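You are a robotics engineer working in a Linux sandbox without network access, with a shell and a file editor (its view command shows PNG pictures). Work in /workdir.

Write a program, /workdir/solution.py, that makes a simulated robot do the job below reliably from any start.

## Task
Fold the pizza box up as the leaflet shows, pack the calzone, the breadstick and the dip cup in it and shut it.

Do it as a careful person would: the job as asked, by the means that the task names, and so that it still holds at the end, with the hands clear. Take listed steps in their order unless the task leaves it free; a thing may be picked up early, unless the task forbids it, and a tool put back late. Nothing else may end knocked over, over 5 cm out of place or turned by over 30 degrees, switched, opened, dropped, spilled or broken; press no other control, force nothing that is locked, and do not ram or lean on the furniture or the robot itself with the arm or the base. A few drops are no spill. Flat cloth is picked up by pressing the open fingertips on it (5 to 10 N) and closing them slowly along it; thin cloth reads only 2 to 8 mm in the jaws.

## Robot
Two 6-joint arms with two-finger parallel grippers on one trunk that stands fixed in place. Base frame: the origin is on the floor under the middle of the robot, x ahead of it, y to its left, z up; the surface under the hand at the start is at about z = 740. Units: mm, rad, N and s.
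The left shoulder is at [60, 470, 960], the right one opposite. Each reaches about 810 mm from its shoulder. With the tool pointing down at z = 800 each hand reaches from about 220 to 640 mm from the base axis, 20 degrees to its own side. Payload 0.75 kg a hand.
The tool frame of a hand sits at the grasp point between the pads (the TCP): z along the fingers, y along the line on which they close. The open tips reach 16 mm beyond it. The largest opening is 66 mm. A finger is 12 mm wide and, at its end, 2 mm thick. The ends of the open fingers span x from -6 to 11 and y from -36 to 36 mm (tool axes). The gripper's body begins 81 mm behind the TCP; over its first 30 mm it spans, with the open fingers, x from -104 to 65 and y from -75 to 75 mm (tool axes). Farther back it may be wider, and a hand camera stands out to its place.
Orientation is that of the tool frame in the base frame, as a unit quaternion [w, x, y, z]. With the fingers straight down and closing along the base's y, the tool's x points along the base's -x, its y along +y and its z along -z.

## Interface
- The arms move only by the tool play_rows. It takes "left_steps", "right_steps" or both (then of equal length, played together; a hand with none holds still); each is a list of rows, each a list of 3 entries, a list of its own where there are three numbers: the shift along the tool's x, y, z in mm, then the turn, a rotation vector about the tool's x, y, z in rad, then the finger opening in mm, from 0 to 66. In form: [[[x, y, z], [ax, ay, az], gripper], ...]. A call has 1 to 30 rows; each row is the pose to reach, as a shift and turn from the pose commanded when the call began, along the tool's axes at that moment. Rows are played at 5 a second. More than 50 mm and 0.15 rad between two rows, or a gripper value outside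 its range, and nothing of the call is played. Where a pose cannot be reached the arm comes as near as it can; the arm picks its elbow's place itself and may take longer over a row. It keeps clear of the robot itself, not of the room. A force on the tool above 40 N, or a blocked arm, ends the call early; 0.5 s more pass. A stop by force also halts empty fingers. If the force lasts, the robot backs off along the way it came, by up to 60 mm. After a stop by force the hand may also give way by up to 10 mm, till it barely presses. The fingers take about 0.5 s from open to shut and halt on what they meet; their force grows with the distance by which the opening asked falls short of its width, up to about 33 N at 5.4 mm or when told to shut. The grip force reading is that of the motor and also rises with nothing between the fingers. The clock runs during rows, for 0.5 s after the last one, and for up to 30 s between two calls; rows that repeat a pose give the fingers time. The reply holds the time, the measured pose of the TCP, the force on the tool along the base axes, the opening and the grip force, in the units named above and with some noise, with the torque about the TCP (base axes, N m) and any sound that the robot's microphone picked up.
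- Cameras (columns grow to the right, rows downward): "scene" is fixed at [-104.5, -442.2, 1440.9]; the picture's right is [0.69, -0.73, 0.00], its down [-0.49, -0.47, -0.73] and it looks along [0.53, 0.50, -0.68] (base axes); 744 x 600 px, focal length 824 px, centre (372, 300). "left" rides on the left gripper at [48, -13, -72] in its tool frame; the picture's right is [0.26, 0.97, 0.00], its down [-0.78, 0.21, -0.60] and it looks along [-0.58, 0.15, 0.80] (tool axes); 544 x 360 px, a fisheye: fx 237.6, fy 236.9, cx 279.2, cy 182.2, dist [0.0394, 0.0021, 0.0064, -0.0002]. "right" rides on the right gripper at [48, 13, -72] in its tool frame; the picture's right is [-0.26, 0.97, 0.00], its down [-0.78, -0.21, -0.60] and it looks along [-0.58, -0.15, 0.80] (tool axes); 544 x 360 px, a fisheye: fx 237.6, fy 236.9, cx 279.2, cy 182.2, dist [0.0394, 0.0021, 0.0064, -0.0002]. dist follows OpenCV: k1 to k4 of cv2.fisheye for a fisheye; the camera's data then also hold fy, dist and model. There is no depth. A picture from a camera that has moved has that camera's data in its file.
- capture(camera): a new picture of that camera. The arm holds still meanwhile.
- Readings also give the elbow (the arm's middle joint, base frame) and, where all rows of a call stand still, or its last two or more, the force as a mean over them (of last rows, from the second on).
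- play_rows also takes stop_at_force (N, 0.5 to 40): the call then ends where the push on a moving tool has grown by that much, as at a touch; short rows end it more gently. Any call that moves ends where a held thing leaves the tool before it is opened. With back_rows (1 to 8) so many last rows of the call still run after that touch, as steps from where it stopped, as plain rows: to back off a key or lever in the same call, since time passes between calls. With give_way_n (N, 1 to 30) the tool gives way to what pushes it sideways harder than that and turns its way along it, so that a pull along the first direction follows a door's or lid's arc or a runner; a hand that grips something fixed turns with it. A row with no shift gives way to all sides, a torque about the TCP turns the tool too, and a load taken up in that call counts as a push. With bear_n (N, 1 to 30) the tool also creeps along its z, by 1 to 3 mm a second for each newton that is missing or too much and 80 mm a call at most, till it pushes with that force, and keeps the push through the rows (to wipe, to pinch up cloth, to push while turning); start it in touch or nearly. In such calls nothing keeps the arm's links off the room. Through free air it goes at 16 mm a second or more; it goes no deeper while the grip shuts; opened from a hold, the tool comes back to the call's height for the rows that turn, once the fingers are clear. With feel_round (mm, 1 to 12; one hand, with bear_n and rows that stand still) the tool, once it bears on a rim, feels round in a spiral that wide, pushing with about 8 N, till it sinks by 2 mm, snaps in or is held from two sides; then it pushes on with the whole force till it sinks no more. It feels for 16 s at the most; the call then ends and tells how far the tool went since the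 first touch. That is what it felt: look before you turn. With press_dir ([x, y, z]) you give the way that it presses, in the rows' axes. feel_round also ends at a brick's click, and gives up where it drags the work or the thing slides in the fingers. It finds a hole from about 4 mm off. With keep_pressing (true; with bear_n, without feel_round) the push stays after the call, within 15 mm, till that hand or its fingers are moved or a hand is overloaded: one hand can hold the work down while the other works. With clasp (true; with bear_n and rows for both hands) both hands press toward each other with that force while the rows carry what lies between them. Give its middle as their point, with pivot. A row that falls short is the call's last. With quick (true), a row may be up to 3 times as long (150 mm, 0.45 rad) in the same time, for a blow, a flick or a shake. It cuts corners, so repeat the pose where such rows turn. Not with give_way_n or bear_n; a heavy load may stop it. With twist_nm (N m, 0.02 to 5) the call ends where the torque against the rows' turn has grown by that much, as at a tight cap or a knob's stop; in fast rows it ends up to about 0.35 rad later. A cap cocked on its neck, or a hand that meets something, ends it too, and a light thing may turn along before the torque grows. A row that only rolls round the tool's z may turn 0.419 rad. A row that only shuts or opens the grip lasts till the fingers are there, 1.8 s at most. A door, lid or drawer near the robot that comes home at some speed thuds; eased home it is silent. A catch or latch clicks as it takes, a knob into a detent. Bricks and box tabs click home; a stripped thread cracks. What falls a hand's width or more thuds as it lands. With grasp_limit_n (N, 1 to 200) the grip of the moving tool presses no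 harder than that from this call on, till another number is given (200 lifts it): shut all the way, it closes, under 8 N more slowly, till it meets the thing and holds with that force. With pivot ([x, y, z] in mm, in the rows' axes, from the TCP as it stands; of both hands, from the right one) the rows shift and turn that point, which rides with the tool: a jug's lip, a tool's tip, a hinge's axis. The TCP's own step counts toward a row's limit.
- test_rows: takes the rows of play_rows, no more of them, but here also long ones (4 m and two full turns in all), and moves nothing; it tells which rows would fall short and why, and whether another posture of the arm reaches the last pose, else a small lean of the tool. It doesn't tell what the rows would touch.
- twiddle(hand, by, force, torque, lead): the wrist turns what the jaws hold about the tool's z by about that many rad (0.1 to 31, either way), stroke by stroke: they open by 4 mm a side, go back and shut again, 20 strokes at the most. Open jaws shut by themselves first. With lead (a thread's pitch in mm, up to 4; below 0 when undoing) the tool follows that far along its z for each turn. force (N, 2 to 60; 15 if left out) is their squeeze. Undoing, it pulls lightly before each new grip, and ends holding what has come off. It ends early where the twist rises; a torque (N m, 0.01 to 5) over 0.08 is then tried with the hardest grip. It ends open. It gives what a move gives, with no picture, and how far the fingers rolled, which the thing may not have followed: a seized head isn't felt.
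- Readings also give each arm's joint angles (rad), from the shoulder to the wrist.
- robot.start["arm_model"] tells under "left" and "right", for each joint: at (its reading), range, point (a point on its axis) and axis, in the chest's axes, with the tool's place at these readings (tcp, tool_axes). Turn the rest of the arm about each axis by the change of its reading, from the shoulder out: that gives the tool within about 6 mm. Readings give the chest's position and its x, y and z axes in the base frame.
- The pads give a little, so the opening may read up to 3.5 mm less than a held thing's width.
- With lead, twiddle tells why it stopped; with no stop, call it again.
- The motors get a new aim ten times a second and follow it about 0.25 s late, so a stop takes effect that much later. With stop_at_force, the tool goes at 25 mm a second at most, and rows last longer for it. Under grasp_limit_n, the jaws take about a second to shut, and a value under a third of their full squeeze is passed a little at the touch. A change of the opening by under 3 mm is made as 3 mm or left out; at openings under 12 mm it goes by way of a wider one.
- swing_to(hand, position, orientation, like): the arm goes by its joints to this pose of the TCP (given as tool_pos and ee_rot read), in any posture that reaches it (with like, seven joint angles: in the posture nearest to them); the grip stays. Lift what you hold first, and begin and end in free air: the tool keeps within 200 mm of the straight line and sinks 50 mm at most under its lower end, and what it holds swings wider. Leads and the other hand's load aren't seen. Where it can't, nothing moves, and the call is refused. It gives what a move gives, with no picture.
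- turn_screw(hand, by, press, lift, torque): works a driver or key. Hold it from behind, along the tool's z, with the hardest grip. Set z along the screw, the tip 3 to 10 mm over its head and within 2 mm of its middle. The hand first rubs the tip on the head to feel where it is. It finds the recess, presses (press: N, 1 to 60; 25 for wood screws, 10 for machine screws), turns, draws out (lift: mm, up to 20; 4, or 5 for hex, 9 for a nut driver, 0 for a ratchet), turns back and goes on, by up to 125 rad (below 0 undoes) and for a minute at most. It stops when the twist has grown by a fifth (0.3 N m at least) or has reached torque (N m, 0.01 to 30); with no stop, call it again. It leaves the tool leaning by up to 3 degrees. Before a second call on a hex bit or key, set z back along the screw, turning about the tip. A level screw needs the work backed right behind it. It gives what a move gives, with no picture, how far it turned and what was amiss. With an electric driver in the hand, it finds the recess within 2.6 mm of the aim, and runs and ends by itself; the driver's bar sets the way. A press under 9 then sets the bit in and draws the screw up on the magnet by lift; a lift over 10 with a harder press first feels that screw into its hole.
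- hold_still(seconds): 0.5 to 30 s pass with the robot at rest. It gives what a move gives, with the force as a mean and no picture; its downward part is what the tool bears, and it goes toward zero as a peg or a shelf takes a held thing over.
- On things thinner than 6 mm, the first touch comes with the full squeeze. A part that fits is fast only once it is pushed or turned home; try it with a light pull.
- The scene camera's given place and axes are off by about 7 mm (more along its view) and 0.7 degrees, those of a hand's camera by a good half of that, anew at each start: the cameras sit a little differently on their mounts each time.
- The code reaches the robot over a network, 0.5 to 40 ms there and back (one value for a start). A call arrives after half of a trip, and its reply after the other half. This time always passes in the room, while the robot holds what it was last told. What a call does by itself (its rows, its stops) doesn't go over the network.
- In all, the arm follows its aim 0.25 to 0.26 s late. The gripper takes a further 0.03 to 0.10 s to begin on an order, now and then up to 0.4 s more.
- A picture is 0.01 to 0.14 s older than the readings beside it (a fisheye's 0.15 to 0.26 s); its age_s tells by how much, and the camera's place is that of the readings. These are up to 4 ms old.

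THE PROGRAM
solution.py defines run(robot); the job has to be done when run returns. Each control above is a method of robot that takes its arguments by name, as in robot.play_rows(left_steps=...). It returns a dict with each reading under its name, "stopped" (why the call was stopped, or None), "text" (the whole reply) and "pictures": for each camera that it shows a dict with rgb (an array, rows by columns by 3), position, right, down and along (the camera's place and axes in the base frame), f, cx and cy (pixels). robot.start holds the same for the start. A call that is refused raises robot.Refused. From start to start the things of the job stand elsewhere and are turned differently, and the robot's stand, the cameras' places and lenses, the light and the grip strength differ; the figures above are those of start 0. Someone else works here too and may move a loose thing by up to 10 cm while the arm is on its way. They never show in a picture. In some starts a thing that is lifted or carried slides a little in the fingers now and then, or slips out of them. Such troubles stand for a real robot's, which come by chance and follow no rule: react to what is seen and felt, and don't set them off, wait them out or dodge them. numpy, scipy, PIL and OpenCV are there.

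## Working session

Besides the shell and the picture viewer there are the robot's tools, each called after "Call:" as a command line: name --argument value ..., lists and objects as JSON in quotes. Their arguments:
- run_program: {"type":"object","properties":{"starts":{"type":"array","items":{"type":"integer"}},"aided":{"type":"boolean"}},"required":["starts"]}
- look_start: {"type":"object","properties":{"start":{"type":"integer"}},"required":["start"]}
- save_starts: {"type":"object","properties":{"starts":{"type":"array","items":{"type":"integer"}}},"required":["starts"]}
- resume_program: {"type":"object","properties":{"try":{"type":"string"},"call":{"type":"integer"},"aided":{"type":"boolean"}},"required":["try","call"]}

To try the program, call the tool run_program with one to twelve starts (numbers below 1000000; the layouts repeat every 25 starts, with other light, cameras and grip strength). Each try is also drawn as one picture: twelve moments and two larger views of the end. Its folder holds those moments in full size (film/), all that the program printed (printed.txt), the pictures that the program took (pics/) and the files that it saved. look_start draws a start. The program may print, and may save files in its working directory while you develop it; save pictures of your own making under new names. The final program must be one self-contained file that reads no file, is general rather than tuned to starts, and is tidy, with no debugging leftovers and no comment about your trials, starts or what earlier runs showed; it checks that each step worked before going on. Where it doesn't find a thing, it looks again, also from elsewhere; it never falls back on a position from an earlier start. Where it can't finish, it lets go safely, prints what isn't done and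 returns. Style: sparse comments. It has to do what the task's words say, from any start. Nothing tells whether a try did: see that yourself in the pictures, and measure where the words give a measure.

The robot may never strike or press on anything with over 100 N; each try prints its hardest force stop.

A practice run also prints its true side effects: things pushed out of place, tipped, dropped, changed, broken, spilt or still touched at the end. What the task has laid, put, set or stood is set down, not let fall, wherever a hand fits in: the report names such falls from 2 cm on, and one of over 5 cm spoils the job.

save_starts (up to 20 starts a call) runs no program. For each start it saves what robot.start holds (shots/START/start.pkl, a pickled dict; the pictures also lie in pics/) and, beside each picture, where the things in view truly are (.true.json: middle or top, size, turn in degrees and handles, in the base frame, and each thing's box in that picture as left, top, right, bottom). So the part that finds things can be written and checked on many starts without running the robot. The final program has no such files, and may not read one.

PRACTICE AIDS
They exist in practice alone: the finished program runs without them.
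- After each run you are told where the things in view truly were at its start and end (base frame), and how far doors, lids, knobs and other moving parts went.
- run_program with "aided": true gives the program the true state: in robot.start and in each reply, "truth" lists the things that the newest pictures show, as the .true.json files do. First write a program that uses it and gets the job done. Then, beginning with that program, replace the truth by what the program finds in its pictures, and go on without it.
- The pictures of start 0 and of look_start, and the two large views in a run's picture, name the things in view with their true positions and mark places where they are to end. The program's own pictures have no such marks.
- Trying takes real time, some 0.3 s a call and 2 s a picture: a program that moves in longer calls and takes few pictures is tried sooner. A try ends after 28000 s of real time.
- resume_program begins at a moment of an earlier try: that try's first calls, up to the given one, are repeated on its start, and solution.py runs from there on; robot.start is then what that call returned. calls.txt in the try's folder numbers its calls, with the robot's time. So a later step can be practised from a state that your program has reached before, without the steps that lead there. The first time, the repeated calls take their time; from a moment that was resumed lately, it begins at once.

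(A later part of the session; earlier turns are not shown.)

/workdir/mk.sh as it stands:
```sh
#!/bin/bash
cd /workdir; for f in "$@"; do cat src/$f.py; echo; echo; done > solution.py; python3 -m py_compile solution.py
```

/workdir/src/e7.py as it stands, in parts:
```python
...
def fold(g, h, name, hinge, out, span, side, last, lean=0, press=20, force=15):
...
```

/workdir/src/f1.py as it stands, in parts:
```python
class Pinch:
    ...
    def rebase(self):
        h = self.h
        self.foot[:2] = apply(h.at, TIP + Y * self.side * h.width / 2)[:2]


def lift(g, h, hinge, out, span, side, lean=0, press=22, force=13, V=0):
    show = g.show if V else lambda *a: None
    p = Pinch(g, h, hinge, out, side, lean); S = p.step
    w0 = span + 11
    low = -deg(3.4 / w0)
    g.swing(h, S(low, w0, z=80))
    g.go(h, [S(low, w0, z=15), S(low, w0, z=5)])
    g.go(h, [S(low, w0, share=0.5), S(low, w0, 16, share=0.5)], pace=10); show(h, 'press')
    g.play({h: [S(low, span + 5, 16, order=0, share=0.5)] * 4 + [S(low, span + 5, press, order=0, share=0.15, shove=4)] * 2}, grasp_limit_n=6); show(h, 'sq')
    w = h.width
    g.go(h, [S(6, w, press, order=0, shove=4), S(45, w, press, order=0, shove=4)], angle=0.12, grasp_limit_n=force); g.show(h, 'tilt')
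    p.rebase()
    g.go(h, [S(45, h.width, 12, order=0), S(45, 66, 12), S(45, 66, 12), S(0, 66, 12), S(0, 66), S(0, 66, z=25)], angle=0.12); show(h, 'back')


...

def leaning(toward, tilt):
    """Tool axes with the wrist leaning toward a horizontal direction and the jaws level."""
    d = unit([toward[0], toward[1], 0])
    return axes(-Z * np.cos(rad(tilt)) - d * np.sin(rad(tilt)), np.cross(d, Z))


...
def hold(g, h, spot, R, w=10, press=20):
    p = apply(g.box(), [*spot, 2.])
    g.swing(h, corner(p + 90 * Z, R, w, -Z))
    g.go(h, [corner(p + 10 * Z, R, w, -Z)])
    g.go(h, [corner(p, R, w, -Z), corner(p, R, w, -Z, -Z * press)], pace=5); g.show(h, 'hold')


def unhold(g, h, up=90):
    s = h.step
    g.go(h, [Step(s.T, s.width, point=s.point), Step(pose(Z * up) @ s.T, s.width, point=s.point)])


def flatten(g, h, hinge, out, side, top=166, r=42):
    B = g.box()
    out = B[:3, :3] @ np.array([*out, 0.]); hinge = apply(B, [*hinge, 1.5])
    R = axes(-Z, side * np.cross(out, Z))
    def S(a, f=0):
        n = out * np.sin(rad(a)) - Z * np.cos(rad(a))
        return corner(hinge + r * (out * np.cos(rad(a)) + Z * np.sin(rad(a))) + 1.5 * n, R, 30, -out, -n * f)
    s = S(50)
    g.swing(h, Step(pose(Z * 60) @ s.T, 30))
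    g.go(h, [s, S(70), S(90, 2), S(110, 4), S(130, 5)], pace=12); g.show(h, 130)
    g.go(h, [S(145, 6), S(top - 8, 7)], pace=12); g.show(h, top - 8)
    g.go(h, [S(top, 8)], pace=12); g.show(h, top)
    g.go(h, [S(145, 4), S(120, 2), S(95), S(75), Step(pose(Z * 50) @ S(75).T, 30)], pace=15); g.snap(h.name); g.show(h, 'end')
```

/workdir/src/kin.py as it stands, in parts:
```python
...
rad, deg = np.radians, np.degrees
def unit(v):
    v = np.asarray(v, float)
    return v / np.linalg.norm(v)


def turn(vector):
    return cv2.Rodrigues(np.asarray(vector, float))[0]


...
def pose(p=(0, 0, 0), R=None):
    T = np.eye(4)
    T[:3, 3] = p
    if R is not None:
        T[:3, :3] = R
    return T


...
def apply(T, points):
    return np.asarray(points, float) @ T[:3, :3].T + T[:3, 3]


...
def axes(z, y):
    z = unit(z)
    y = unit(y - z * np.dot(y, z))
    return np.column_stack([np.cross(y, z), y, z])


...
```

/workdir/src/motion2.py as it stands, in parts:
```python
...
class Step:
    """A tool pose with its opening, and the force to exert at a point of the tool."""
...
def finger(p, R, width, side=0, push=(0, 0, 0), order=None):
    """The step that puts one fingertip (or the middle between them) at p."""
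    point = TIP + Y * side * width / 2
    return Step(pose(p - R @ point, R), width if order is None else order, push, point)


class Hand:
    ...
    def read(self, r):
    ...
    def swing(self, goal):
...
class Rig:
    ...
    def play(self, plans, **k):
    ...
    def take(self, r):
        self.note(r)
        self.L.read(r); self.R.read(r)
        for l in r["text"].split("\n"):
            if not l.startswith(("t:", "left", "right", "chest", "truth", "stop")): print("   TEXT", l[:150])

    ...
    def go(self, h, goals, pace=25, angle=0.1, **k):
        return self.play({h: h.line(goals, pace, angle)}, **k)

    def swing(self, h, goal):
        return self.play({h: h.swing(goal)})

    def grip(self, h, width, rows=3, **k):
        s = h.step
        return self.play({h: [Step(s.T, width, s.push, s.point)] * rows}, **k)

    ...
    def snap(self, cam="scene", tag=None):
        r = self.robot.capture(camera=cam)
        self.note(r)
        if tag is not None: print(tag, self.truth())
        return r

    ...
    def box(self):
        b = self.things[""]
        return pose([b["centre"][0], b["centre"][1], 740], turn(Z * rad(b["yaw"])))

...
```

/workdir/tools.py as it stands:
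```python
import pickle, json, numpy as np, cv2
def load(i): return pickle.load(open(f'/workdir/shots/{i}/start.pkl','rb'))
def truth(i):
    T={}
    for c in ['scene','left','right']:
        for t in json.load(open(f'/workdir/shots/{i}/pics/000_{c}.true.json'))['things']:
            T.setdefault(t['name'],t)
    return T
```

```bash
cd /workdir && python3 - <<'E'
s=open('src/f1.py').read()
a=s.index('def lift('); b=s.index('def leaning(')
s=s[:a]+'''def fold(g, h, hinge, out, span, side, last=45, lean=0, press=22, force=13, tilt=50, V=0):
    show = g.show if V else lambda *a: None
    p = Pinch(g, h, hinge, out, side, lean); S = p.step
    w0 = span + 11
    low = -deg(3.4 / w0)
    g.swing(h, S(low, w0, z=90))
    g.go(h, [S(low, w0, z=15), S(low, w0, z=5)])
    g.go(h, [S(low, w0, share=0.5), S(low, w0, 16, share=0.5)], pace=10); show(h, 'press')
    g.play({h: [S(low, span + 5, 16, order=0, share=0.5)] * 4 + [S(low, span + 5, press, order=0, share=0.15, shove=4)] * 2}, grasp_limit_n=6); show(h, 'sq')
    rest = 0
    for stage in range(7):
        w = h.width
        done = w < 14
        phi = last if done else tilt
        g.go(h, [S(6, w, press, order=0, shove=4), S(phi, w, press, order=0, shove=4)], angle=0.12, grasp_limit_n=force); show(h, 'tilt')
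        if done: break
        if h.width < 14: print("slipped"); break
        p.rebase()
        rest = 0.6 * (rest + phi - 16)
        guess = span * np.cos(rad(rest)) + 2
        g.go(h, [S(phi, h.width, 12, order=0), S(phi, w0, 12), S(phi, w0, 12), S(0, w0, 12), S(0, guess + 2, 16), S(0, guess, press)], angle=0.12); show(h, 'back')
        g.grip(h, guess - 14, 4); show(h, 'probe')
        if h.width < guess - 11:
            g.play({h: [S(0, w, 14, order=0) for w in np.linspace(h.width, 4, 4)]}); show(h, 'slide')
        p.rebase()
    g.show(h, f'stages {stage + 1}')
    p.rebase()
    g.go(h, [S(phi, w, 12, order=0), S(phi / 2, 14, 12), S(0, 40, 12), S(0, 40, 0), S(0, 40, z=80)]); g.snap(h.name)


'''+s[b:]
s=s.replace("s = S(50)","s = S(42)")
s+='''

def ear(g, h, sx, sy, R, top, r=45, z=12):
    B = g.box()
    hinge = np.array([sx * 86.5, sy * 88.2, z])
    def S(a, f=0, up=0):
        d = np.array([-sx * np.sin(rad(a)), sy * np.cos(rad(a)), 0]); n = np.array([sx * np.cos(rad(a)), sy * np.sin(rad(a)), 0])
        return finger(apply(B, hinge + r * d + 8 * n + Z * up), R, 0, 0, -B[:3, :3] @ n * f)
    g.swing(h, S(-20, up=75))
    g.go(h, [S(-20), S(0), S(20, 1), S(45, 1.5), S(70, 2), S(90, 2)], pace=12); g.show(h, 90)
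    g.go(h, [S(110, 2.5), S(130, 3), S(top, 3)], pace=12); g.show(h, top)
    g.go(h, [S(120, 1), S(90), S(60), S(60, up=75)], pace=20); g.snap(h.name); g.show(h, 'end')
'''
open('src/f1.py','w').write(s)
E
cat > src/e10.py <<'E'
def run(robot):
    g = Rig(robot); L, R = g.L, g.R
    for a in (((-86.5, 0), (-1, 0), 51, 1), ((86.5, 30), (1, 0), 51, -1)):
        fold(g, L, *a)
    g.snap(tag='')
    hold(g, R, (0, -70), leaning(g.box()[:3, :3] @ [-0.2, -1, 0], 42))
    flatten(g, L, (-86.5, 45), (-1, 0), 1)
    flatten(g, L, (86.5, 45), (1, 0), -1)
    g.snap(tag='')
    for sx in (-1, 1): ear(g, L, sx, 1, leaning(g.box()[:3, 1], 35), 150)
    unhold(g, R)
    g.snap(tag='')
E
./mk.sh kin motion2 f1 e10
```

```text
(no output)
```

Call:
run_program --starts '[0]' --aided true

```text
start 0: the program ran to its end; ended at 147 s after 67 calls; force stops 0; side effects: none; picture: runs/017_start0/film.png
truly, at the start (base frame, mm): pizza box middle [416.0, 110.0, 741.0], turned 11.0 degrees; calzone middle [398.0, -261.0, 761.0], turned -55.0 degrees; pizza box inside top [416.0, 111.0, 743.0], turned 11.0 degrees; breadstick middle [474.0, -222.0, 760.0], turned -68.0 degrees; dip cup middle [545.0, -185.0, 762.0], turned -52.0 degrees; pizza box left side middle [306.0, 88.0, 741.0], turned to 0.0 degrees (shut 90.0, open 0.0); pizza box left front ear middle [329.0, -27.0, 741.0], turned to -0.0 degrees (shut 90.0, open 0.0); pizza box front wall middle [439.0, -5.0, 741.0], turned to -0.0 degrees (shut 90.0, open 0.0); pizza box wall top middle [445.0, -34.0, 741.0], turned to -0.0 degrees (shut 90.0, open 0.0); serving board middle [474.0, -222.0, 745.0], turned -62.0 degrees; pizza box left back ear middle [284.0, 202.0, 741.0], turned to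 0.0 degrees (shut 90.0, open 0.0); pizza box inner wall middle [450.0, -62.0, 741.0], turned to 0.0 degrees (shut 90.0, open 0.0); pizza box back wall middle [394.0, 225.0, 741.0], turned to -0.0 degrees (shut 90.0, open 0.0); pizza box right side middle [526.0, 132.0, 741.0], turned to 0.0 degrees (shut 90.0, open 0.0); pizza box right front ear middle [549.0, 16.0, 741.0], turned to -0.0 degrees (shut 90.0, open 0.0); pizza box right back ear middle [503.0, 246.0, 741.0], turned to 0.0 degrees (shut 90.0, open 0.0)
truly, at the end (base frame, mm): pizza box middle [409.0, 122.0, 742.0], turned 13.0 degrees; calzone middle [398.0, -261.0, 761.0], turned -55.0 degrees; pizza box inside top [409.0, 124.0, 743.0], turned 13.0 degrees; breadstick middle [474.0, -222.0, 760.0], turned -68.0 degrees; pizza box right back ear middle [454.0, 232.0, 775.0], turned to 74.4 degrees (shut 90.0, open 0.0); pizza box back wall middle [382.0, 236.0, 742.0], turned to -0.0 degrees (shut 90.0, open 0.0); pizza box front wall middle [437.0, 8.0, 742.0], turned to 0.0 degrees (shut 90.0, open 0.0); pizza box left front ear middle [336.0, -11.0, 767.0], turned to -34.7 degrees (shut 90.0, open 0.0); pizza box wall top middle [444.0, -20.0, 742.0], turned to -0.0 degrees (shut 90.0, open 0.0); pizza box left side middle [326.0, 102.0, 767.0], turned to 91.1 degrees (shut 90.0, open 0.0); pizza box right side middle [502.0, 144.0, 766.0], turned to 70.8 degrees (shut 90.0, open 0.0); pizza box right front ear middle [533.0, 32.0, 764.0], turned to -9.2 degrees (shut 90.0, open 0.0); pizza box inner wall middle [450.0, -47.0, 742.0], turned to -0.0 degrees (shut 90.0, open 0.0); pizza box lid middle [356.0, 345.0, 741.0], turned to 0.0 degrees (shut 90.0, open 0.0); pizza box right lid wing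 middle [454.0, 372.0, 742.0], turned to 0.1 degrees (shut 90.0, open 0.0); pizza box left back ear middle [284.0, 207.0, 767.0], turned to -34.6 degrees (shut 90.0, open 0.0)
truly, parts that move: pizza box left side turns from 90 (shut) to 0 (open) degrees: 0 at the start, 0 to 156.2 on the way, 91.1 at the end; pizza box left front ear turns from 90 (shut) to 0 (open) degrees: -0 at the start, -65 to -0 on the way, -34.7 at the end; pizza box front wall turns from 90 (shut) to 0 (open) degrees: -0 at the start, -0 to 0.2 on the way, 0 at the end; pizza box wall top turns from 90 (shut) to 0 (open) degrees: -0 at the start, -0 to -0 on the way, -0 at the end; pizza box left back ear turns from 90 (shut) to 0 (open) degrees: 0 at the start, -62.4 to 0 on the way, -34.6 at the end; pizza box inner wall turns from 90 (shut) to 0 (open) degrees: 0 at the start, 0 to 0 on the way, -0 at the end; pizza box back wall turns from 90 (shut) to 0 (open) degrees: -0 at the start, -0 to 0.1 on the way, -0 at the end; pizza box right side turns from 90 (shut) to 0 (open) degrees: 0 at the start, 0 to 145.1 on the way, 70.8 at the end
stages 4 l err [ 1.2 -1.4  3.6] rot [ 1.  -1.2 -0.4] F [-9.  4. 31.] w 13.2 13.0 [412, 111, 741] 11  ls=114
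stages 4 l err [-0.1  0.4  2.5] rot [-0.2  0.4  0.3] F [ 2.  1. 30.] w 12.7 13.4 [404, 118, 741] 11  ls=62 rs=116
 [401, 118, 742] 11  rs=64
hold r err [-1.   0.7 -0.5] rot [-0.  -0.1  0.2] F [-1. -2. 21.] w 10.5 0.0 [401, 119, 741] 11  
130 l err [ 0.5  1.2 -1.1] rot [0.1 0.2 0. ] F [-8.  4.  5.] w 28.9 0.1 [401, 119, 741] 11  ls=131
158 l err [-4.1 -0.8  6.4] rot [ 0.   0.3 -0.1] F [-17.  14.  27.] w 28.9 0.7 [402, 119, 741] 11  ls=146 lfe=-22 lbe=-21
166 l err [-2.2 -0.1  5.2] rot [-0.1  0.3 -0.1] F [-9.  8. 19.] w 28.9 0.4 [402, 119, 741] 11  ls=156 lfe=-59 lbe=-59
end l err [-1.9 -0.6 -0.9] rot [ 0.1  0.4 -0.1] F [ 0. -1. -6.] w 28.9 0.0 [402, 119, 741] 11  ls=153 lfe=-58 lbe=-56
130 l err [-2.7 -1.3 -1.3] rot [-0.1  0.1  0. ] F [12. -6. -2.] w 28.9 0.0 [402, 119, 741] 11  rs=130
158 l err [5.9 0.6 7.6] rot [-0.8 -0.6  0.4] F [ 7. -2. 17.] w 29.2 0.8 [402, 119, 741] 11  ls=152 rs=140 rfe=-9 rbe=-9
166 l err [7.2 0.4 9.9] rot [-0.8 -0.7  0.5] F [ 3.  1. 23.] w 29.2 0.9 [402, 119, 741] 11  lbe=-55 rs=145 rfe=-22 rbe=-22
end l err [-0.9  0.3 -1.3] rot [-0.1  0.3 -0.3] F [ 2. -1. -5.] w 28.9 0.0 [402, 119, 741] 11  ls=153 rs=76 rfe=-9 rbe=-9
 [402, 119, 741] 11  
90 l err [-0.1 -1.2  0.9] rot [-0.   0.   0.2] F [-5.  4.  3.] w 0.0 22.9 [402, 119, 741] 11  ls=152 lbe=-56
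150 l err [15.  30.  -5.9] rot [1.3 0.6 4.1] F [-8. 31. 14.] w 0.0 23.3 [407, 111, 741] 13  ls=156 lfe=-64 lbe=-62
end l err [-0.2 -0.   0. ] rot [-0.3  0.2  0.1] F [-0. -1. -6.] w 0.0 22.4 [405, 112, 741] 13  ls=155 lfe=-65
90 l err [-0.9 -2.1  0.9] rot [-0.3  0.3  0.1] F [-7.  4.  4.] w 0.0 22.8 [405, 112, 741] 13  rs=77 rbe=91
150 l err [3.9 2.5 2.3] rot [ 0.1 -0.3  0.7] F [-8.  4.  4.] w 0.0 22.8 [405, 112, 741] 13  rs=71 rbe=148
end l err [ 0.   0.1 -0.3] rot [ 0.  -0.   0.3] F [-1. -1. -7.] w 0.0 23.0 [405, 112, 741] 13  rbe=75
 [409, 122, 742] 13  ls=91 lfe=-35 rbe=74
```

View /workdir/runs/017_start0/film.png

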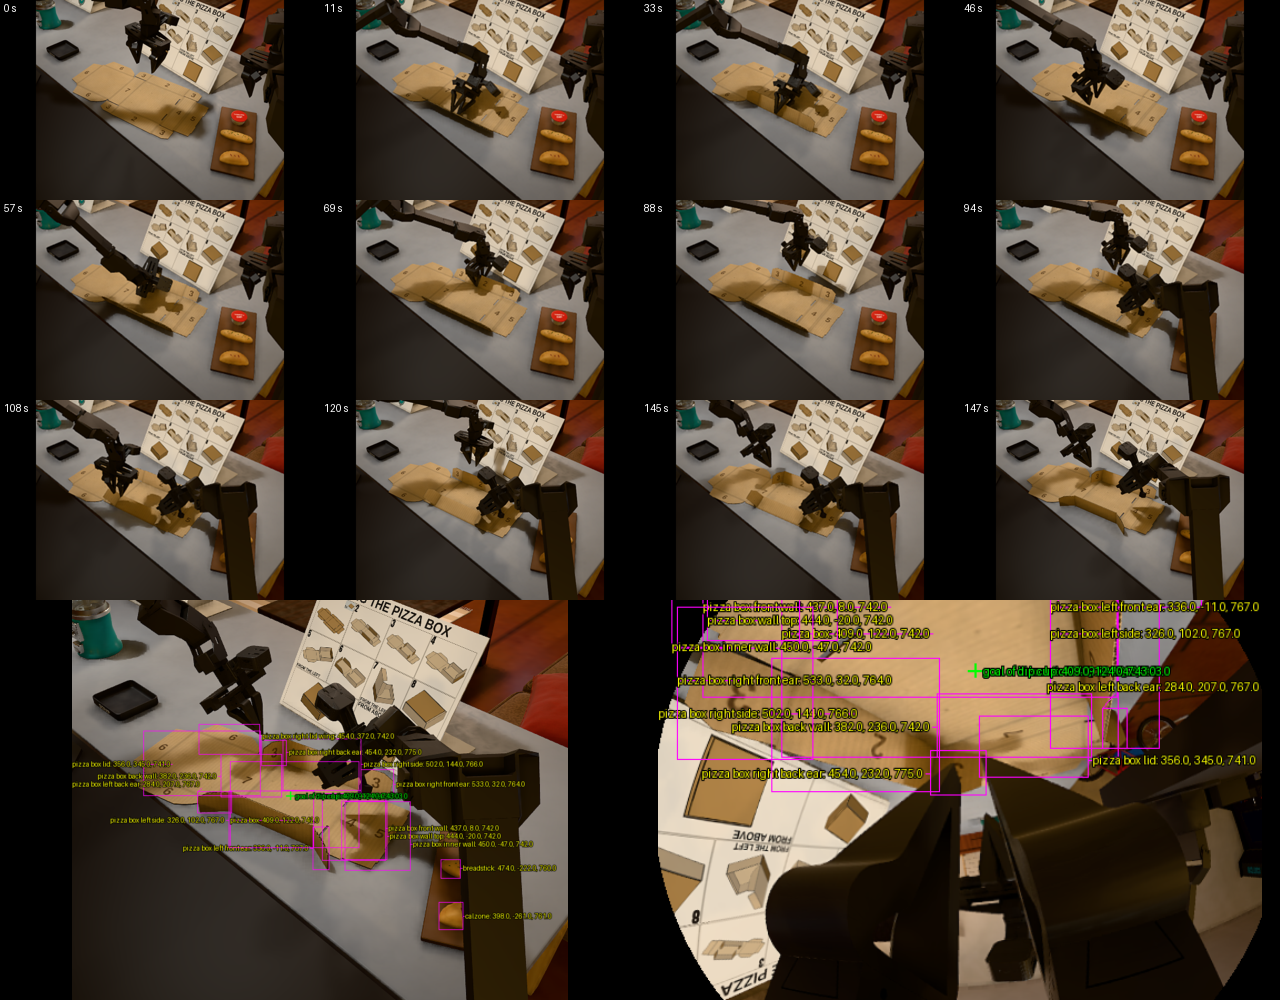

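```bash
cd /workdir
cat >> src/f1.py <<'E'


def drag(g, h, spot, to):
    R = g.box()[:3, :3] @ axes(-Z, X)
    p = apply(g.box(), [*spot, 2.]); d = np.r_[np.array(to) - g.box()[:2, 3], 0]
    g.swing(h, finger(p + 80 * Z, R, 60))
    g.go(h, [finger(p + 8 * Z, R, 60), finger(p, R, 60), finger(p, R, 60, 0, -10 * Z), finger(p + d, R, 60, 0, -10 * Z + 3 * unit(d))], pace=15); g.show(h, 'drag')
    unhold(g, h)


def nudge(g, h, hinge, out, span, side, tilt, lean):
    p = Pinch(g, h, hinge, out, side, lean); S = p.step
    p.foot[2] += 6 * abs(np.sin(rad(lean)))
    w0 = span + 11
    low = -deg(3.4 / w0)
    g.swing(h, S(low, w0, z=90))
    g.go(h, [S(low, w0, z=15), S(low, w0, z=5)])
    g.go(h, [S(low, w0, share=0.5), S(low, w0, 16, share=0.5)], pace=10)
    g.play({h: [S(low, span + 5, 16, order=0, share=0.5)] * 4 + [S(low, span + 5, 22, order=0, share=0.15, shove=4)] * 2}, grasp_limit_n=6); g.show(h, 'sq')
    w = h.width
    g.go(h, [S(6, w, 22, order=0, shove=4), S(tilt, w, 22, order=0, shove=4)], angle=0.12, grasp_limit_n=13); g.show(h, 'tilt')
    g.go(h, [S(tilt, h.width, 12, order=0), S(tilt, 66, 12), S(tilt, 66, 12), S(0, 66, 12), S(0, 66), S(0, 66, z=90)], angle=0.12); g.show(h, 'up')


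def roll(g, h):
    B = g.box()
    def S(y, z, tilt, lean, w, order=None, push=0):
        R = B[:3, :3] @ turn(X * rad(tilt)) @ turn(-Y * rad(lean)) @ axes(-Z, Y)
        return finger(apply(B, [10, y, z]), R, w, 1, B[:3, 1] * push, order)
    g.swing(h, S(-215, 90, 24, 0, 0))
    g.go(h, [S(-215, 3, 24, 0, 0), S(-196, 3, 24, 0, 0)], pace=15); g.show(h)
    for a in [(-187, 20, 26, 0, 0, 0, 1), (-172, 42, 30, 0, 0, 0, 2), (-150, 58, 30, 5, 0, 0, 2), (-120, 68, 30, 10, 0, 0, 3), (-90, 74, 30, 15, 0, 0, 3), (-76, 72, 30, 20, 16, None, 3),
              (-62, 66, 28, 25, 35, None, 3), (-48, 56, 20, 25, 48, None, 3), (-52, 36, 10, 25, 42, None, 3), (-66, 24, 4, 25, 28, None, 4), (-76, 20, 2, 25, 18, None, 4), (-83, 20, 0, 25, 10, 0, 4)]:
        g.go(h, S(*a), pace=10, grasp_limit_n=20); g.show(h, a[:2])
        if a[0] in (-90, -48, -66): g.snap("left")
    g.grip(h, 0); g.show(h); g.snap("left")
    g.go(h, [S(-75, 20, 0, 25, 26), S(-75, 20, 0, 25, 26), S(-75, 100, 0, 25, 26)]); g.show(h); g.snap("left")
E
cat > src/e10.py <<'E'
def run(robot):
    g = Rig(robot); L, R = g.L, g.R
    drag(g, L, (0, 30), (375, 150))
    for a in (((-86.5, 0), (-1, 0), 51, 1), ((86.5, 30), (1, 0), 51, -1)):
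        fold(g, L, *a)
    hold(g, R, (0, -70), leaning(g.box()[:3, :3] @ [-0.2, -1, 0], 42))
    flatten(g, L, (-86.5, 45), (-1, 0), 1, 137)
    flatten(g, L, (86.5, 45), (1, 0), -1, 137)
    for sx in (-1, 1): ear(g, L, sx, 1, leaning(g.box()[:3, 1], 35), 150)
    unhold(g, R)
    g.swing(R, finger(apply(g.box(), [0, -200, 150]), leaning(-g.box()[:3, 1], 40), 0))
    hold(g, L, (0, 25), leaning(g.box()[:3, 1], 35))
    for sx in (-1, 1): ear(g, R, sx, -1, leaning(-g.box()[:3, 1], 40), 145)
    g.swing(R, finger(apply(g.box(), [0, -330, 200]), axes(-Z, Y), 0))
    unhold(g, L)
    g.snap(tag='')
E
python3 - <<'E'
s=open('/workdir/src/f1.py').read()
s=s.replace("""S(110, 4), S(130, 5)], pace=12); g.show(h, 130)
    g.go(h, [S(145, 6), S(top - 8, 7)], pace=12); g.show(h, top - 8)
    g.go(h, [S(top, 8)], pace=12); g.show(h, top)
    g.go(h, [S(145, 4), S(120, 2), S(95), S(75), Step(pose(Z * 50) @ S(75).T, 30)]""","""S(110, 4), S(top, 6)], pace=12); g.show(h, top)
    g.go(h, [S(120, 3), S(95), S(65), Step(pose(Z * 50) @ S(65).T, 30)]""")
s=s.replace("S(90, 2)], pace=12); g.show(h, 90)\n    g.go(h, [S(110, 2.5)","S(90, 2), S(110, 2.5)")
open('/workdir/src/f1.py','w').write(s)
E
./mk.sh kin motion2 f1 e10
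```

```text
(no output)
```

Call:
run_program --starts '[0]' --aided true

```text
start 0: the program crashed; ended at 135 s after 58 calls; force stops 0; side effects: wp box back is still touched; picture: runs/018_start0/film.png
truly, at the start (base frame, mm): pizza box middle [416.0, 110.0, 741.0], turned 11.0 degrees; calzone middle [398.0, -261.0, 761.0], turned -55.0 degrees; pizza box inside top [416.0, 111.0, 743.0], turned 11.0 degrees; breadstick middle [474.0, -222.0, 760.0], turned -68.0 degrees; dip cup middle [545.0, -185.0, 762.0], turned -52.0 degrees; pizza box left side middle [306.0, 88.0, 741.0], turned to 0.0 degrees (shut 90.0, open 0.0); pizza box left front ear middle [329.0, -27.0, 741.0], turned to -0.0 degrees (shut 90.0, open 0.0); pizza box front wall middle [439.0, -5.0, 741.0], turned to -0.0 degrees (shut 90.0, open 0.0); pizza box wall top middle [445.0, -34.0, 741.0], turned to -0.0 degrees (shut 90.0, open 0.0); serving board middle [474.0, -222.0, 745.0], turned -62.0 degrees; pizza box left back ear middle [284.0, 202.0, 741.0], turned to 0.0 degrees (shut 90.0, open 0.0); pizza box inner wall middle [450.0, -62.0, 741.0], turned to 0.0 degrees (shut 90.0, open 0.0); pizza box back wall middle [394.0, 225.0, 741.0], turned to -0.0 degrees (shut 90.0, open 0.0); pizza box right side middle [526.0, 132.0, 741.0], turned to 0.0 degrees (shut 90.0, open 0.0); pizza box right front ear middle [549.0, 16.0, 741.0], turned to -0.0 degrees (shut 90.0, open 0.0); pizza box right back ear middle [503.0, 246.0, 741.0], turned to 0.0 degrees (shut 90.0, open 0.0)
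truly, at the end (base frame, mm): pizza box middle [381.0, 143.0, 741.0], turned 13.0 degrees; calzone middle [398.0, -261.0, 761.0], turned -55.0 degrees; pizza box inside top [381.0, 145.0, 743.0], turned 13.0 degrees; breadstick middle [474.0, -222.0, 760.0], turned -68.0 degrees; dip cup middle [545.0, -185.0, 762.0], turned -52.0 degrees; pizza box left back ear middle [259.0, 235.0, 763.0], turned to 0.3 degrees (shut 90.0, open 0.0); pizza box back wall middle [356.0, 257.0, 741.0], turned to -0.0 degrees (shut 90.0, open 0.0); pizza box left front ear middle [329.0, 35.0, 778.0], turned to 79.1 degrees (shut 90.0, open 0.0); pizza box front wall middle [407.0, 29.0, 742.0], turned to 0.0 degrees (shut 90.0, open 0.0); pizza box wall top middle [413.0, 0.0, 742.0], turned to -0.0 degrees (shut 90.0, open 0.0); pizza box left side middle [284.0, 121.0, 763.0], turned to 58.9 degrees (shut 90.0, open 0.0); pizza box inner wall middle [419.0, -27.0, 742.0], turned to -0.0 degrees (shut 90.0, open 0.0); pizza box lid middle [331.0, 367.0, 741.0], turned to 0.0 degrees (shut 90.0, open 0.0); pizza box left lid wing middle [231.0, 348.0, 742.0], turned to 0.2 degrees (shut 90.0, open 0.0); pizza box right back ear middle [465.0, 281.0, 742.0], turned to 1.0 degrees (shut 90.0, open 0.0); pizza box right lid wing middle [430.0, 392.0, 742.0], turned to 0.0 degrees (shut 90.0, open 0.0)
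truly, parts that move: pizza box left side turns from 90 (shut) to 0 (open) degrees: 0 at the start, 0 to 136.8 on the way, 58.9 at the end; pizza box left front ear turns from 90 (shut) to 0 (open) degrees: -0 at the start, -2.9 to 154.9 on the way, 79.1 at the end; pizza box front wall turns from 90 (shut) to 0 (open) degrees: -0 at the start, -0 to 0.1 on the way, 0 at the end; pizza box wall top turns from 90 (shut) to 0 (open) degrees: -0 at the start, -0 to -0 on the way, -0 at the end; pizza box left back ear turns from 90 (shut) to 0 (open) degrees: 0 at the start, -3 to 0.3 on the way, 0.3 at the end; pizza box inner wall turns from 90 (shut) to 0 (open) degrees: 0 at the start, 0 to 0 on the way, -0 at the end; pizza box back wall turns from 90 (shut) to 0 (open) degrees: -0 at the start, -0 to 0.9 on the way, -0 at the end; pizza box right side turns from 90 (shut) to 0 (open) degrees: 0 at the start, 0 to 0.2 on the way, 0 at the end
drag l err [-0.4  0.2 -0.4] rot [ 0.3  0.1 -0.5] F [ 7. -8.  3.] w 60.2 0.3 [384, 139, 741] 10  
stages 4 l err [ 0.1 -1.3  4. ] rot [ 0.7 -1.3 -0.8] F [-15.   8.  34.] w 13.5 17.0 [379, 140, 741] 9  ls=113
slipped
stages 1 l err [-13.2   2.1 -16.6] rot [ 0.6  2.2 -0.3] F [ 4. -3.  9.] w 0.8 0.0 [378, 141, 741] 10  ls=63
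hold r err [-0.6  0.2 -0.6] rot [-0.  -0.1  0.2] F [-0. -1. 21.] w 9.7 0.2 [375, 140, 741] 11  
137 l err [-0.9  0.7 -0.2] rot [-0.   0.1  0.2] F [-9.  6.  9.] w 29.7 0.1 [375, 140, 741] 11  ls=137 lfe=-3 lbe=-3
end l err [-0.8  0.3  0.1] rot [0.  0.2 0.1] F [ 0. -0. -6.] w 29.7 0.1 [375, 140, 741] 11  ls=69
137 l err [-10.2  -4.2  -5.8] rot [ 0.3  1.1 -0.7] F [ 8. -6. -5.] w 29.7 0.0 [375, 140, 741] 11  
end l err [-0.7  0.5 -1. ] rot [ 0.1  0.2 -0.1] F [ 2. -0. -6.] w 29.7 0.0 [375, 140, 741] 11  
150 l err [-74.5  59.8  17.6] rot [-0.3 -0.1 -2.4] F [-12.   8.  19.] w 0.0 10.8 [377, 139, 741] 10  ls=59 lbe=-3
end l err [-61.1  66.6  19.7] rot [-0.8 -0.6  1.3] F [-1. -2. -6.] w 0.0 11.3 [377, 139, 741] 10  ls=69
150 l err [-58.8  71.9  18.8] rot [-0.3 -0.1  1.5] F [-4.  2.  4.] w 0.0 11.1 [377, 139, 741] 10  
end l err [-62.2  70.2  19.4] rot [-0.2 -0.3  1.2] F [ 0.  0. -6.] w 0.0 11.5 [377, 139, 741] 10  
hold l err [-68.   76.8   0.9] rot [2.1 1.  0.5] F [ 2. -1.  3.] w 10.0 0.1 [377, 139, 742] 10  
145 r err [-9.9  4.  -1.1] rot [-0.2  0.2  0.5] F [-5. -8.  4.] w 0.0 25.8 [381, 143, 743] 13 1 ls=59 lfe=155 rbe=1
end r err [ 0.7 -0.7 -0.5] rot [-0.3 -0.1 -0.1] F [-0. -0. -6.] w 0.0 25.7 [381, 143, 741] 13  lfe=79
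Traceback (most recent call last):
  File "solution.py", line 447, in run
    for sx in (-1, 1): ear(g, R, sx, -1, leaning(-g.box()[:3, 1], 40), 145)
                       ~~~^^^^^^^^^^^^^^^^^^^^^^^^^^^^^^^^^^^^^^^^^^^^^^^^^
  File "solution.py", line 393, in ear
    g.swing(h, S(-20, up=75))
    ~~~~~~~^^^^^^^^^^^^^^^^^^
  File "solution.py", line 271, in swing
    return self.play({h: h.swing(goal)})
                         ~~~~~~~^^^^^^
  File "solution.py", line 205, in swing
    raise Stuck(f"{self.name} arm cannot reach {goal.T[:3, 3].round()}")
<run_path>.Stuck: right arm cannot reach [518.  35. 841.]
```

```bash
cd /workdir && sed -n 36,46p runs/018_start0/calls.txt | cut -c1-260; ls runs/018_start0; python3 -c "
from tools import *
d=load(0); print(d['arm_model']['left']['range']); print(d.keys()); print(d['text'][:100])"
```

```text
36 86.5 s play_rows
37 86.5 s capture
38 89.9 s play_rows
39 93.2 s play_rows
40 95.6 s play_rows
41 95.6 s capture
42 101.4 s play_rows
43 103.2 s play_rows
44 105.7 s play_rows
45 105.7 s capture
46 108.7 s play_rows
calls.txt
film
film.png
pics
printed.txt
solution.py
[[-3.05433, 3.05433], [-1.81514, 1.22173], [0.0, 0.0], [0.03491, 3.10669], [-3.05433, 3.05433], [-1.8326, 2.19911], [-3.05433, 3.05433]]
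dict_keys(['stopped', 'text', 't', 'left_tool_pos', 'left_ee_rot', 'left_wrist_force', 'left_torque', 'left_width', 'left_gripper_force', 'left_joint angles', 'left_elbow', 'right_tool_pos', 'right_ee_rot', 'right_wrist_force', 'right_torque', 'right_width', 'right_gripper_force', 'right_joint angles', 'right_elbow', 'chest position', 'chest axes', 'pictures', 'arm_model'])
t: 0.0
left_tool_pos: [347.8, 54.0, 971.3]
left_ee_rot: [-0.005, 0.003, 1.0, 0.008]
left_wrist_force
```

```bash
cd /workdir && python3 - <<'E'
s=open('src/motion2.py').read()
s=s.replace('''if not l.startswith(("t:", "left", "right", "chest", "truth", "stop")): print("   TEXT", l[:150])''','''if l.split(":")[0] not in r and not l.startswith("stop"): print("   TEXT", l[:300])''')
open('src/motion2.py','w').write(s)
E
cat > src/e11.py <<'E'
def run(robot):
    print(list(robot.start)[-6:])
    g = Rig(robot); L, R = g.L, g.R
    g.snap()
    for sx in (-1,): ear(g, L, sx, 1, leaning(g.box()[:3, 1], 35), 150)
E
./mk.sh kin motion2 f1 e11
```

```text
(no output)
```

Call:
resume_program --try "runs/018_start0" --call 41 --aided true

```text
start 0: the program ran to its end; ended at 107 s after 7 calls; force stops 0; side effects: wp box is still touched; picture: runs/019_start0/film.png
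truly, at the start (base frame, mm): pizza box middle [416.0, 110.0, 741.0], turned 11.0 degrees; calzone middle [398.0, -261.0, 761.0], turned -55.0 degrees; pizza box inside top [416.0, 111.0, 743.0], turned 11.0 degrees; breadstick middle [474.0, -222.0, 760.0], turned -68.0 degrees; dip cup middle [545.0, -185.0, 762.0], turned -52.0 degrees; pizza box left side middle [306.0, 88.0, 741.0], turned to 0.0 degrees (shut 90.0, open 0.0); pizza box left front ear middle [329.0, -27.0, 741.0], turned to -0.0 degrees (shut 90.0, open 0.0); pizza box front wall middle [439.0, -5.0, 741.0], turned to -0.0 degrees (shut 90.0, open 0.0); pizza box wall top middle [445.0, -34.0, 741.0], turned to -0.0 degrees (shut 90.0, open 0.0); serving board middle [474.0, -222.0, 745.0], turned -62.0 degrees; pizza box left back ear middle [284.0, 202.0, 741.0], turned to 0.0 degrees (shut 90.0, open 0.0); pizza box inner wall middle [450.0, -62.0, 741.0], turned to 0.0 degrees (shut 90.0, open 0.0); pizza box back wall middle [394.0, 225.0, 741.0], turned to -0.0 degrees (shut 90.0, open 0.0); pizza box right side middle [526.0, 132.0, 741.0], turned to 0.0 degrees (shut 90.0, open 0.0); pizza box right front ear middle [549.0, 16.0, 741.0], turned to -0.0 degrees (shut 90.0, open 0.0); pizza box right back ear middle [503.0, 246.0, 741.0], turned to 0.0 degrees (shut 90.0, open 0.0)
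truly, at the end (base frame, mm): pizza box middle [384.0, 137.0, 741.0], turned 8.0 degrees; pizza box inside top [383.0, 139.0, 743.0], turned 8.0 degrees; breadstick middle [474.0, -222.0, 760.0], turned -68.0 degrees; dip cup middle [545.0, -185.0, 762.0], turned -52.0 degrees; pizza box front wall middle [399.0, 21.0, 742.0], turned to 0.0 degrees (shut 90.0, open 0.0); pizza box wall top middle [403.0, -8.0, 742.0], turned to -0.0 degrees (shut 90.0, open 0.0); pizza box inner wall middle [407.0, -36.0, 742.0], turned to -0.0 degrees (shut 90.0, open 0.0); pizza box left front ear middle [300.0, 7.0, 763.0], turned to -0.8 degrees (shut 90.0, open 0.0); pizza box right front ear middle [510.0, 36.0, 742.0], turned to 0.1 degrees (shut 90.0, open 0.0); pizza box left side middle [284.0, 124.0, 763.0], turned to 57.0 degrees (shut 90.0, open 0.0); pizza box left lid wing middle [251.0, 354.0, 742.0], turned to 0.2 degrees (shut 90.0, open 0.0); pizza box left back ear middle [269.0, 239.0, 763.0], turned to 1.0 degrees (shut 90.0, open 0.0); pizza box right side middle [495.0, 152.0, 742.0], turned to 0.0 degrees (shut 90.0, open 0.0); pizza box lid middle [353.0, 364.0, 741.0], turned to -0.0 degrees (shut 90.0, open 0.0); pizza box back wall middle [368.0, 253.0, 741.0], turned to -0.0 degrees (shut 90.0, open 0.0); pizza box lid flap middle [338.0, 471.0, 742.0], turned to 0.0 degrees (shut 90.0, open 0.0)
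truly, parts that move: pizza box left side turns from 90 (shut) to 0 (open) degrees: 0 at the start, 0 to 136.8 on the way, 57 at the end; pizza box left front ear turns from 90 (shut) to 0 (open) degrees: -0 at the start, -2.9 to -0 on the way, -0.8 at the end; pizza box front wall turns from 90 (shut) to 0 (open) degrees: -0 at the start, -0 to 0.1 on the way, 0 at the end; pizza box wall top turns from 90 (shut) to 0 (open) degrees: -0 at the start, -0 to -0 on the way, -0 at the end; pizza box left back ear turns from 90 (shut) to 0 (open) degrees: 0 at the start, -2.9 to 1 on the way, 1 at the end; pizza box inner wall turns from 90 (shut) to 0 (open) degrees: 0 at the start, 0 to 0 on the way, -0 at the end; pizza box back wall turns from 90 (shut) to 0 (open) degrees: -0 at the start, -0 to 0.1 on the way, -0 at the end; pizza box right side turns from 90 (shut) to 0 (open) degrees: 0 at the start, 0 to 0.2 on the way, 0 at the end
['chest position', 'chest axes', 'taken', 'truth', 'pictures', 'arm_model']
150 l err [-69.4  59.7  17.9] rot [-0.4 -0.4 -1.4] F [-4.  2. 10.] w 0.0 10.5 [382, 137, 741] 9  ls=55 lbe=-3
end l err [-60.3  67.6  19.4] rot [-0.7 -0.3  1.8] F [ 1.  0. -6.] w 0.0 11.6 [384, 137, 741] 8  ls=57 lbe=1
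```

```bash
cd /workdir && cat > src/e11.py <<'E'
def run(robot):
    g = Rig(robot); L, R = g.L, g.R
    g.snap()
    take = g.take
    def t(r):
        take(r); print(L.q, L.order, {k: v for k, v in r.items() if not k.startswith(("left_", "right_", "chest", "truth", "text", "pictures"))}, len(r["text"].split("\n")))
    g.take = t
    for sx in (-1,): ear(g, L, sx, 1, leaning(g.box()[:3, 1], 35), 150)
E
./mk.sh kin motion2 f1 e11
```

```text
(no output)
```

Call:
resume_program --try "runs/018_start0" --call 41 --aided true

```text
start 0: the program ran to its end; ended at 107 s after 7 calls; force stops 0; side effects: wp box is still touched; picture: runs/020_start0/film.png
truly, at the start (base frame, mm): pizza box middle [416.0, 110.0, 741.0], turned 11.0 degrees; calzone middle [398.0, -261.0, 761.0], turned -55.0 degrees; pizza box inside top [416.0, 111.0, 743.0], turned 11.0 degrees; breadstick middle [474.0, -222.0, 760.0], turned -68.0 degrees; dip cup middle [545.0, -185.0, 762.0], turned -52.0 degrees; pizza box left side middle [306.0, 88.0, 741.0], turned to 0.0 degrees (shut 90.0, open 0.0); pizza box left front ear middle [329.0, -27.0, 741.0], turned to -0.0 degrees (shut 90.0, open 0.0); pizza box front wall middle [439.0, -5.0, 741.0], turned to -0.0 degrees (shut 90.0, open 0.0); pizza box wall top middle [445.0, -34.0, 741.0], turned to -0.0 degrees (shut 90.0, open 0.0); serving board middle [474.0, -222.0, 745.0], turned -62.0 degrees; pizza box left back ear middle [284.0, 202.0, 741.0], turned to 0.0 degrees (shut 90.0, open 0.0); pizza box inner wall middle [450.0, -62.0, 741.0], turned to 0.0 degrees (shut 90.0, open 0.0); pizza box back wall middle [394.0, 225.0, 741.0], turned to -0.0 degrees (shut 90.0, open 0.0); pizza box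 right side middle [526.0, 132.0, 741.0], turned to 0.0 degrees (shut 90.0, open 0.0); pizza box right front ear middle [549.0, 16.0, 741.0], turned to -0.0 degrees (shut 90.0, open 0.0); pizza box right back ear middle [503.0, 246.0, 741.0], turned to 0.0 degrees (shut 90.0, open 0.0)
truly, at the end (base frame, mm): pizza box middle [375.0, 140.0, 741.0], turned 11.0 degrees; calzone middle [398.0, -261.0, 761.0], turned -55.0 degrees; pizza box inside top [375.0, 142.0, 743.0], turned 11.0 degrees; breadstick middle [474.0, -222.0, 760.0], turned -68.0 degrees; dip cup middle [545.0, -185.0, 762.0], turned -52.0 degrees; pizza box front wall middle [397.0, 25.0, 742.0], turned to 0.0 degrees (shut 90.0, open 0.0); pizza box wall top middle [402.0, -4.0, 742.0], turned to -0.0 degrees (shut 90.0, open 0.0); pizza box inner wall middle [407.0, -32.0, 742.0], turned to -0.0 degrees (shut 90.0, open 0.0); pizza box left front ear middle [302.0, 7.0, 765.0], turned to -0.8 degrees (shut 90.0, open 0.0); pizza box left side middle [281.0, 122.0, 765.0], turned to 68.6 degrees (shut 90.0, open 0.0); pizza box right front ear middle [507.0, 45.0, 742.0], turned to 0.1 degrees (shut 90.0, open 0.0); pizza box left lid wing middle [232.0, 350.0, 742.0], turned to 0.2 degrees (shut 90.0, open 0.0); pizza box left back ear middle [260.0, 237.0, 765.0], turned to 0.3 degrees (shut 90.0, open 0.0); pizza box right side middle [486.0, 161.0, 742.0], turned to 0.0 degrees (shut 90.0, open 0.0); pizza box lid middle [333.0, 365.0, 741.0], turned to -0.0 degrees (shut 90.0, open 0.0); pizza box back wall middle [354.0, 255.0, 741.0], turned to -0.0 degrees (shut 90.0, open 0.0)
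truly, parts that move: pizza box left side turns from 90 (shut) to 0 (open) degrees: 0 at the start, 0 to 68.6 on the way, 68.6 at the end; pizza box left front ear turns from 90 (shut) to 0 (open) degrees: -0 at the start, -0.8 to -0 on the way, -0.8 at the end; pizza box front wall turns from 90 (shut) to 0 (open) degrees: -0 at the start, -0 to -0 on the way, 0 at the end; pizza box wall top turns from 90 (shut) to 0 (open) degrees: -0 at the start, -0 to -0 on the way, -0 at the end; pizza box left back ear turns from 90 (shut) to 0 (open) degrees: 0 at the start, -0.8 to 3.3 on the way, 0.3 at the end; pizza box inner wall turns from 90 (shut) to 0 (open) degrees: 0 at the start, 0 to 0 on the way, -0 at the end; pizza box back wall turns from 90 (shut) to 0 (open) degrees: -0 at the start, -0 to -0 on the way, -0 at the end; pizza box right side turns from 90 (shut) to 0 (open) degrees: 0 at the start, 0 to 0 on the way, 0 at the end
[ 0.6  -0.07  2.68 -1.76 -0.46  1.09] [ 0.6  -0.09  2.68 -1.76 -0.47  1.09] {'stopped': None, 't': 103.0, "left joints allow a turn about the tool's z of": [4.014, -1.92]} 20
[ 0.6   0.22  2.7  -1.13 -0.52  0.37] [ 0.67  0.41  2.36 -1.31 -0.45  0.66] {'stopped': None, 't': 104.8, 'left hand out of reach, approached as far as the arm can': "row 6 (row 6: the arm would meet the robot's body; short by 5.0 mm and 0.0 rad)", "left joints allow a turn about the tool's z of": [0.0, -0.349]} 21
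150 l err [-68.1  60.5  17.8] rot [-0.5 -0.2 -1.1] F [-6.  4. 12.] w 0.0 10.7 [375, 140, 741] 11  ls=68 lbe=3
[ 0.24 -0.26  2.78 -2.06 -0.67  1.11] [ 0.46  0.03  2.49 -1.93 -0.55  1.15] {'stopped': None, 't': 107.4, "left joints allow a turn about the tool's z of": [1.92, -1.92]} 20
end l err [-60.9  66.6  19.6] rot [-0.9 -0.6  1.2] F [ 0. -1. -7.] w 0.0 11.6 [375, 140, 741] 11  ls=69
```

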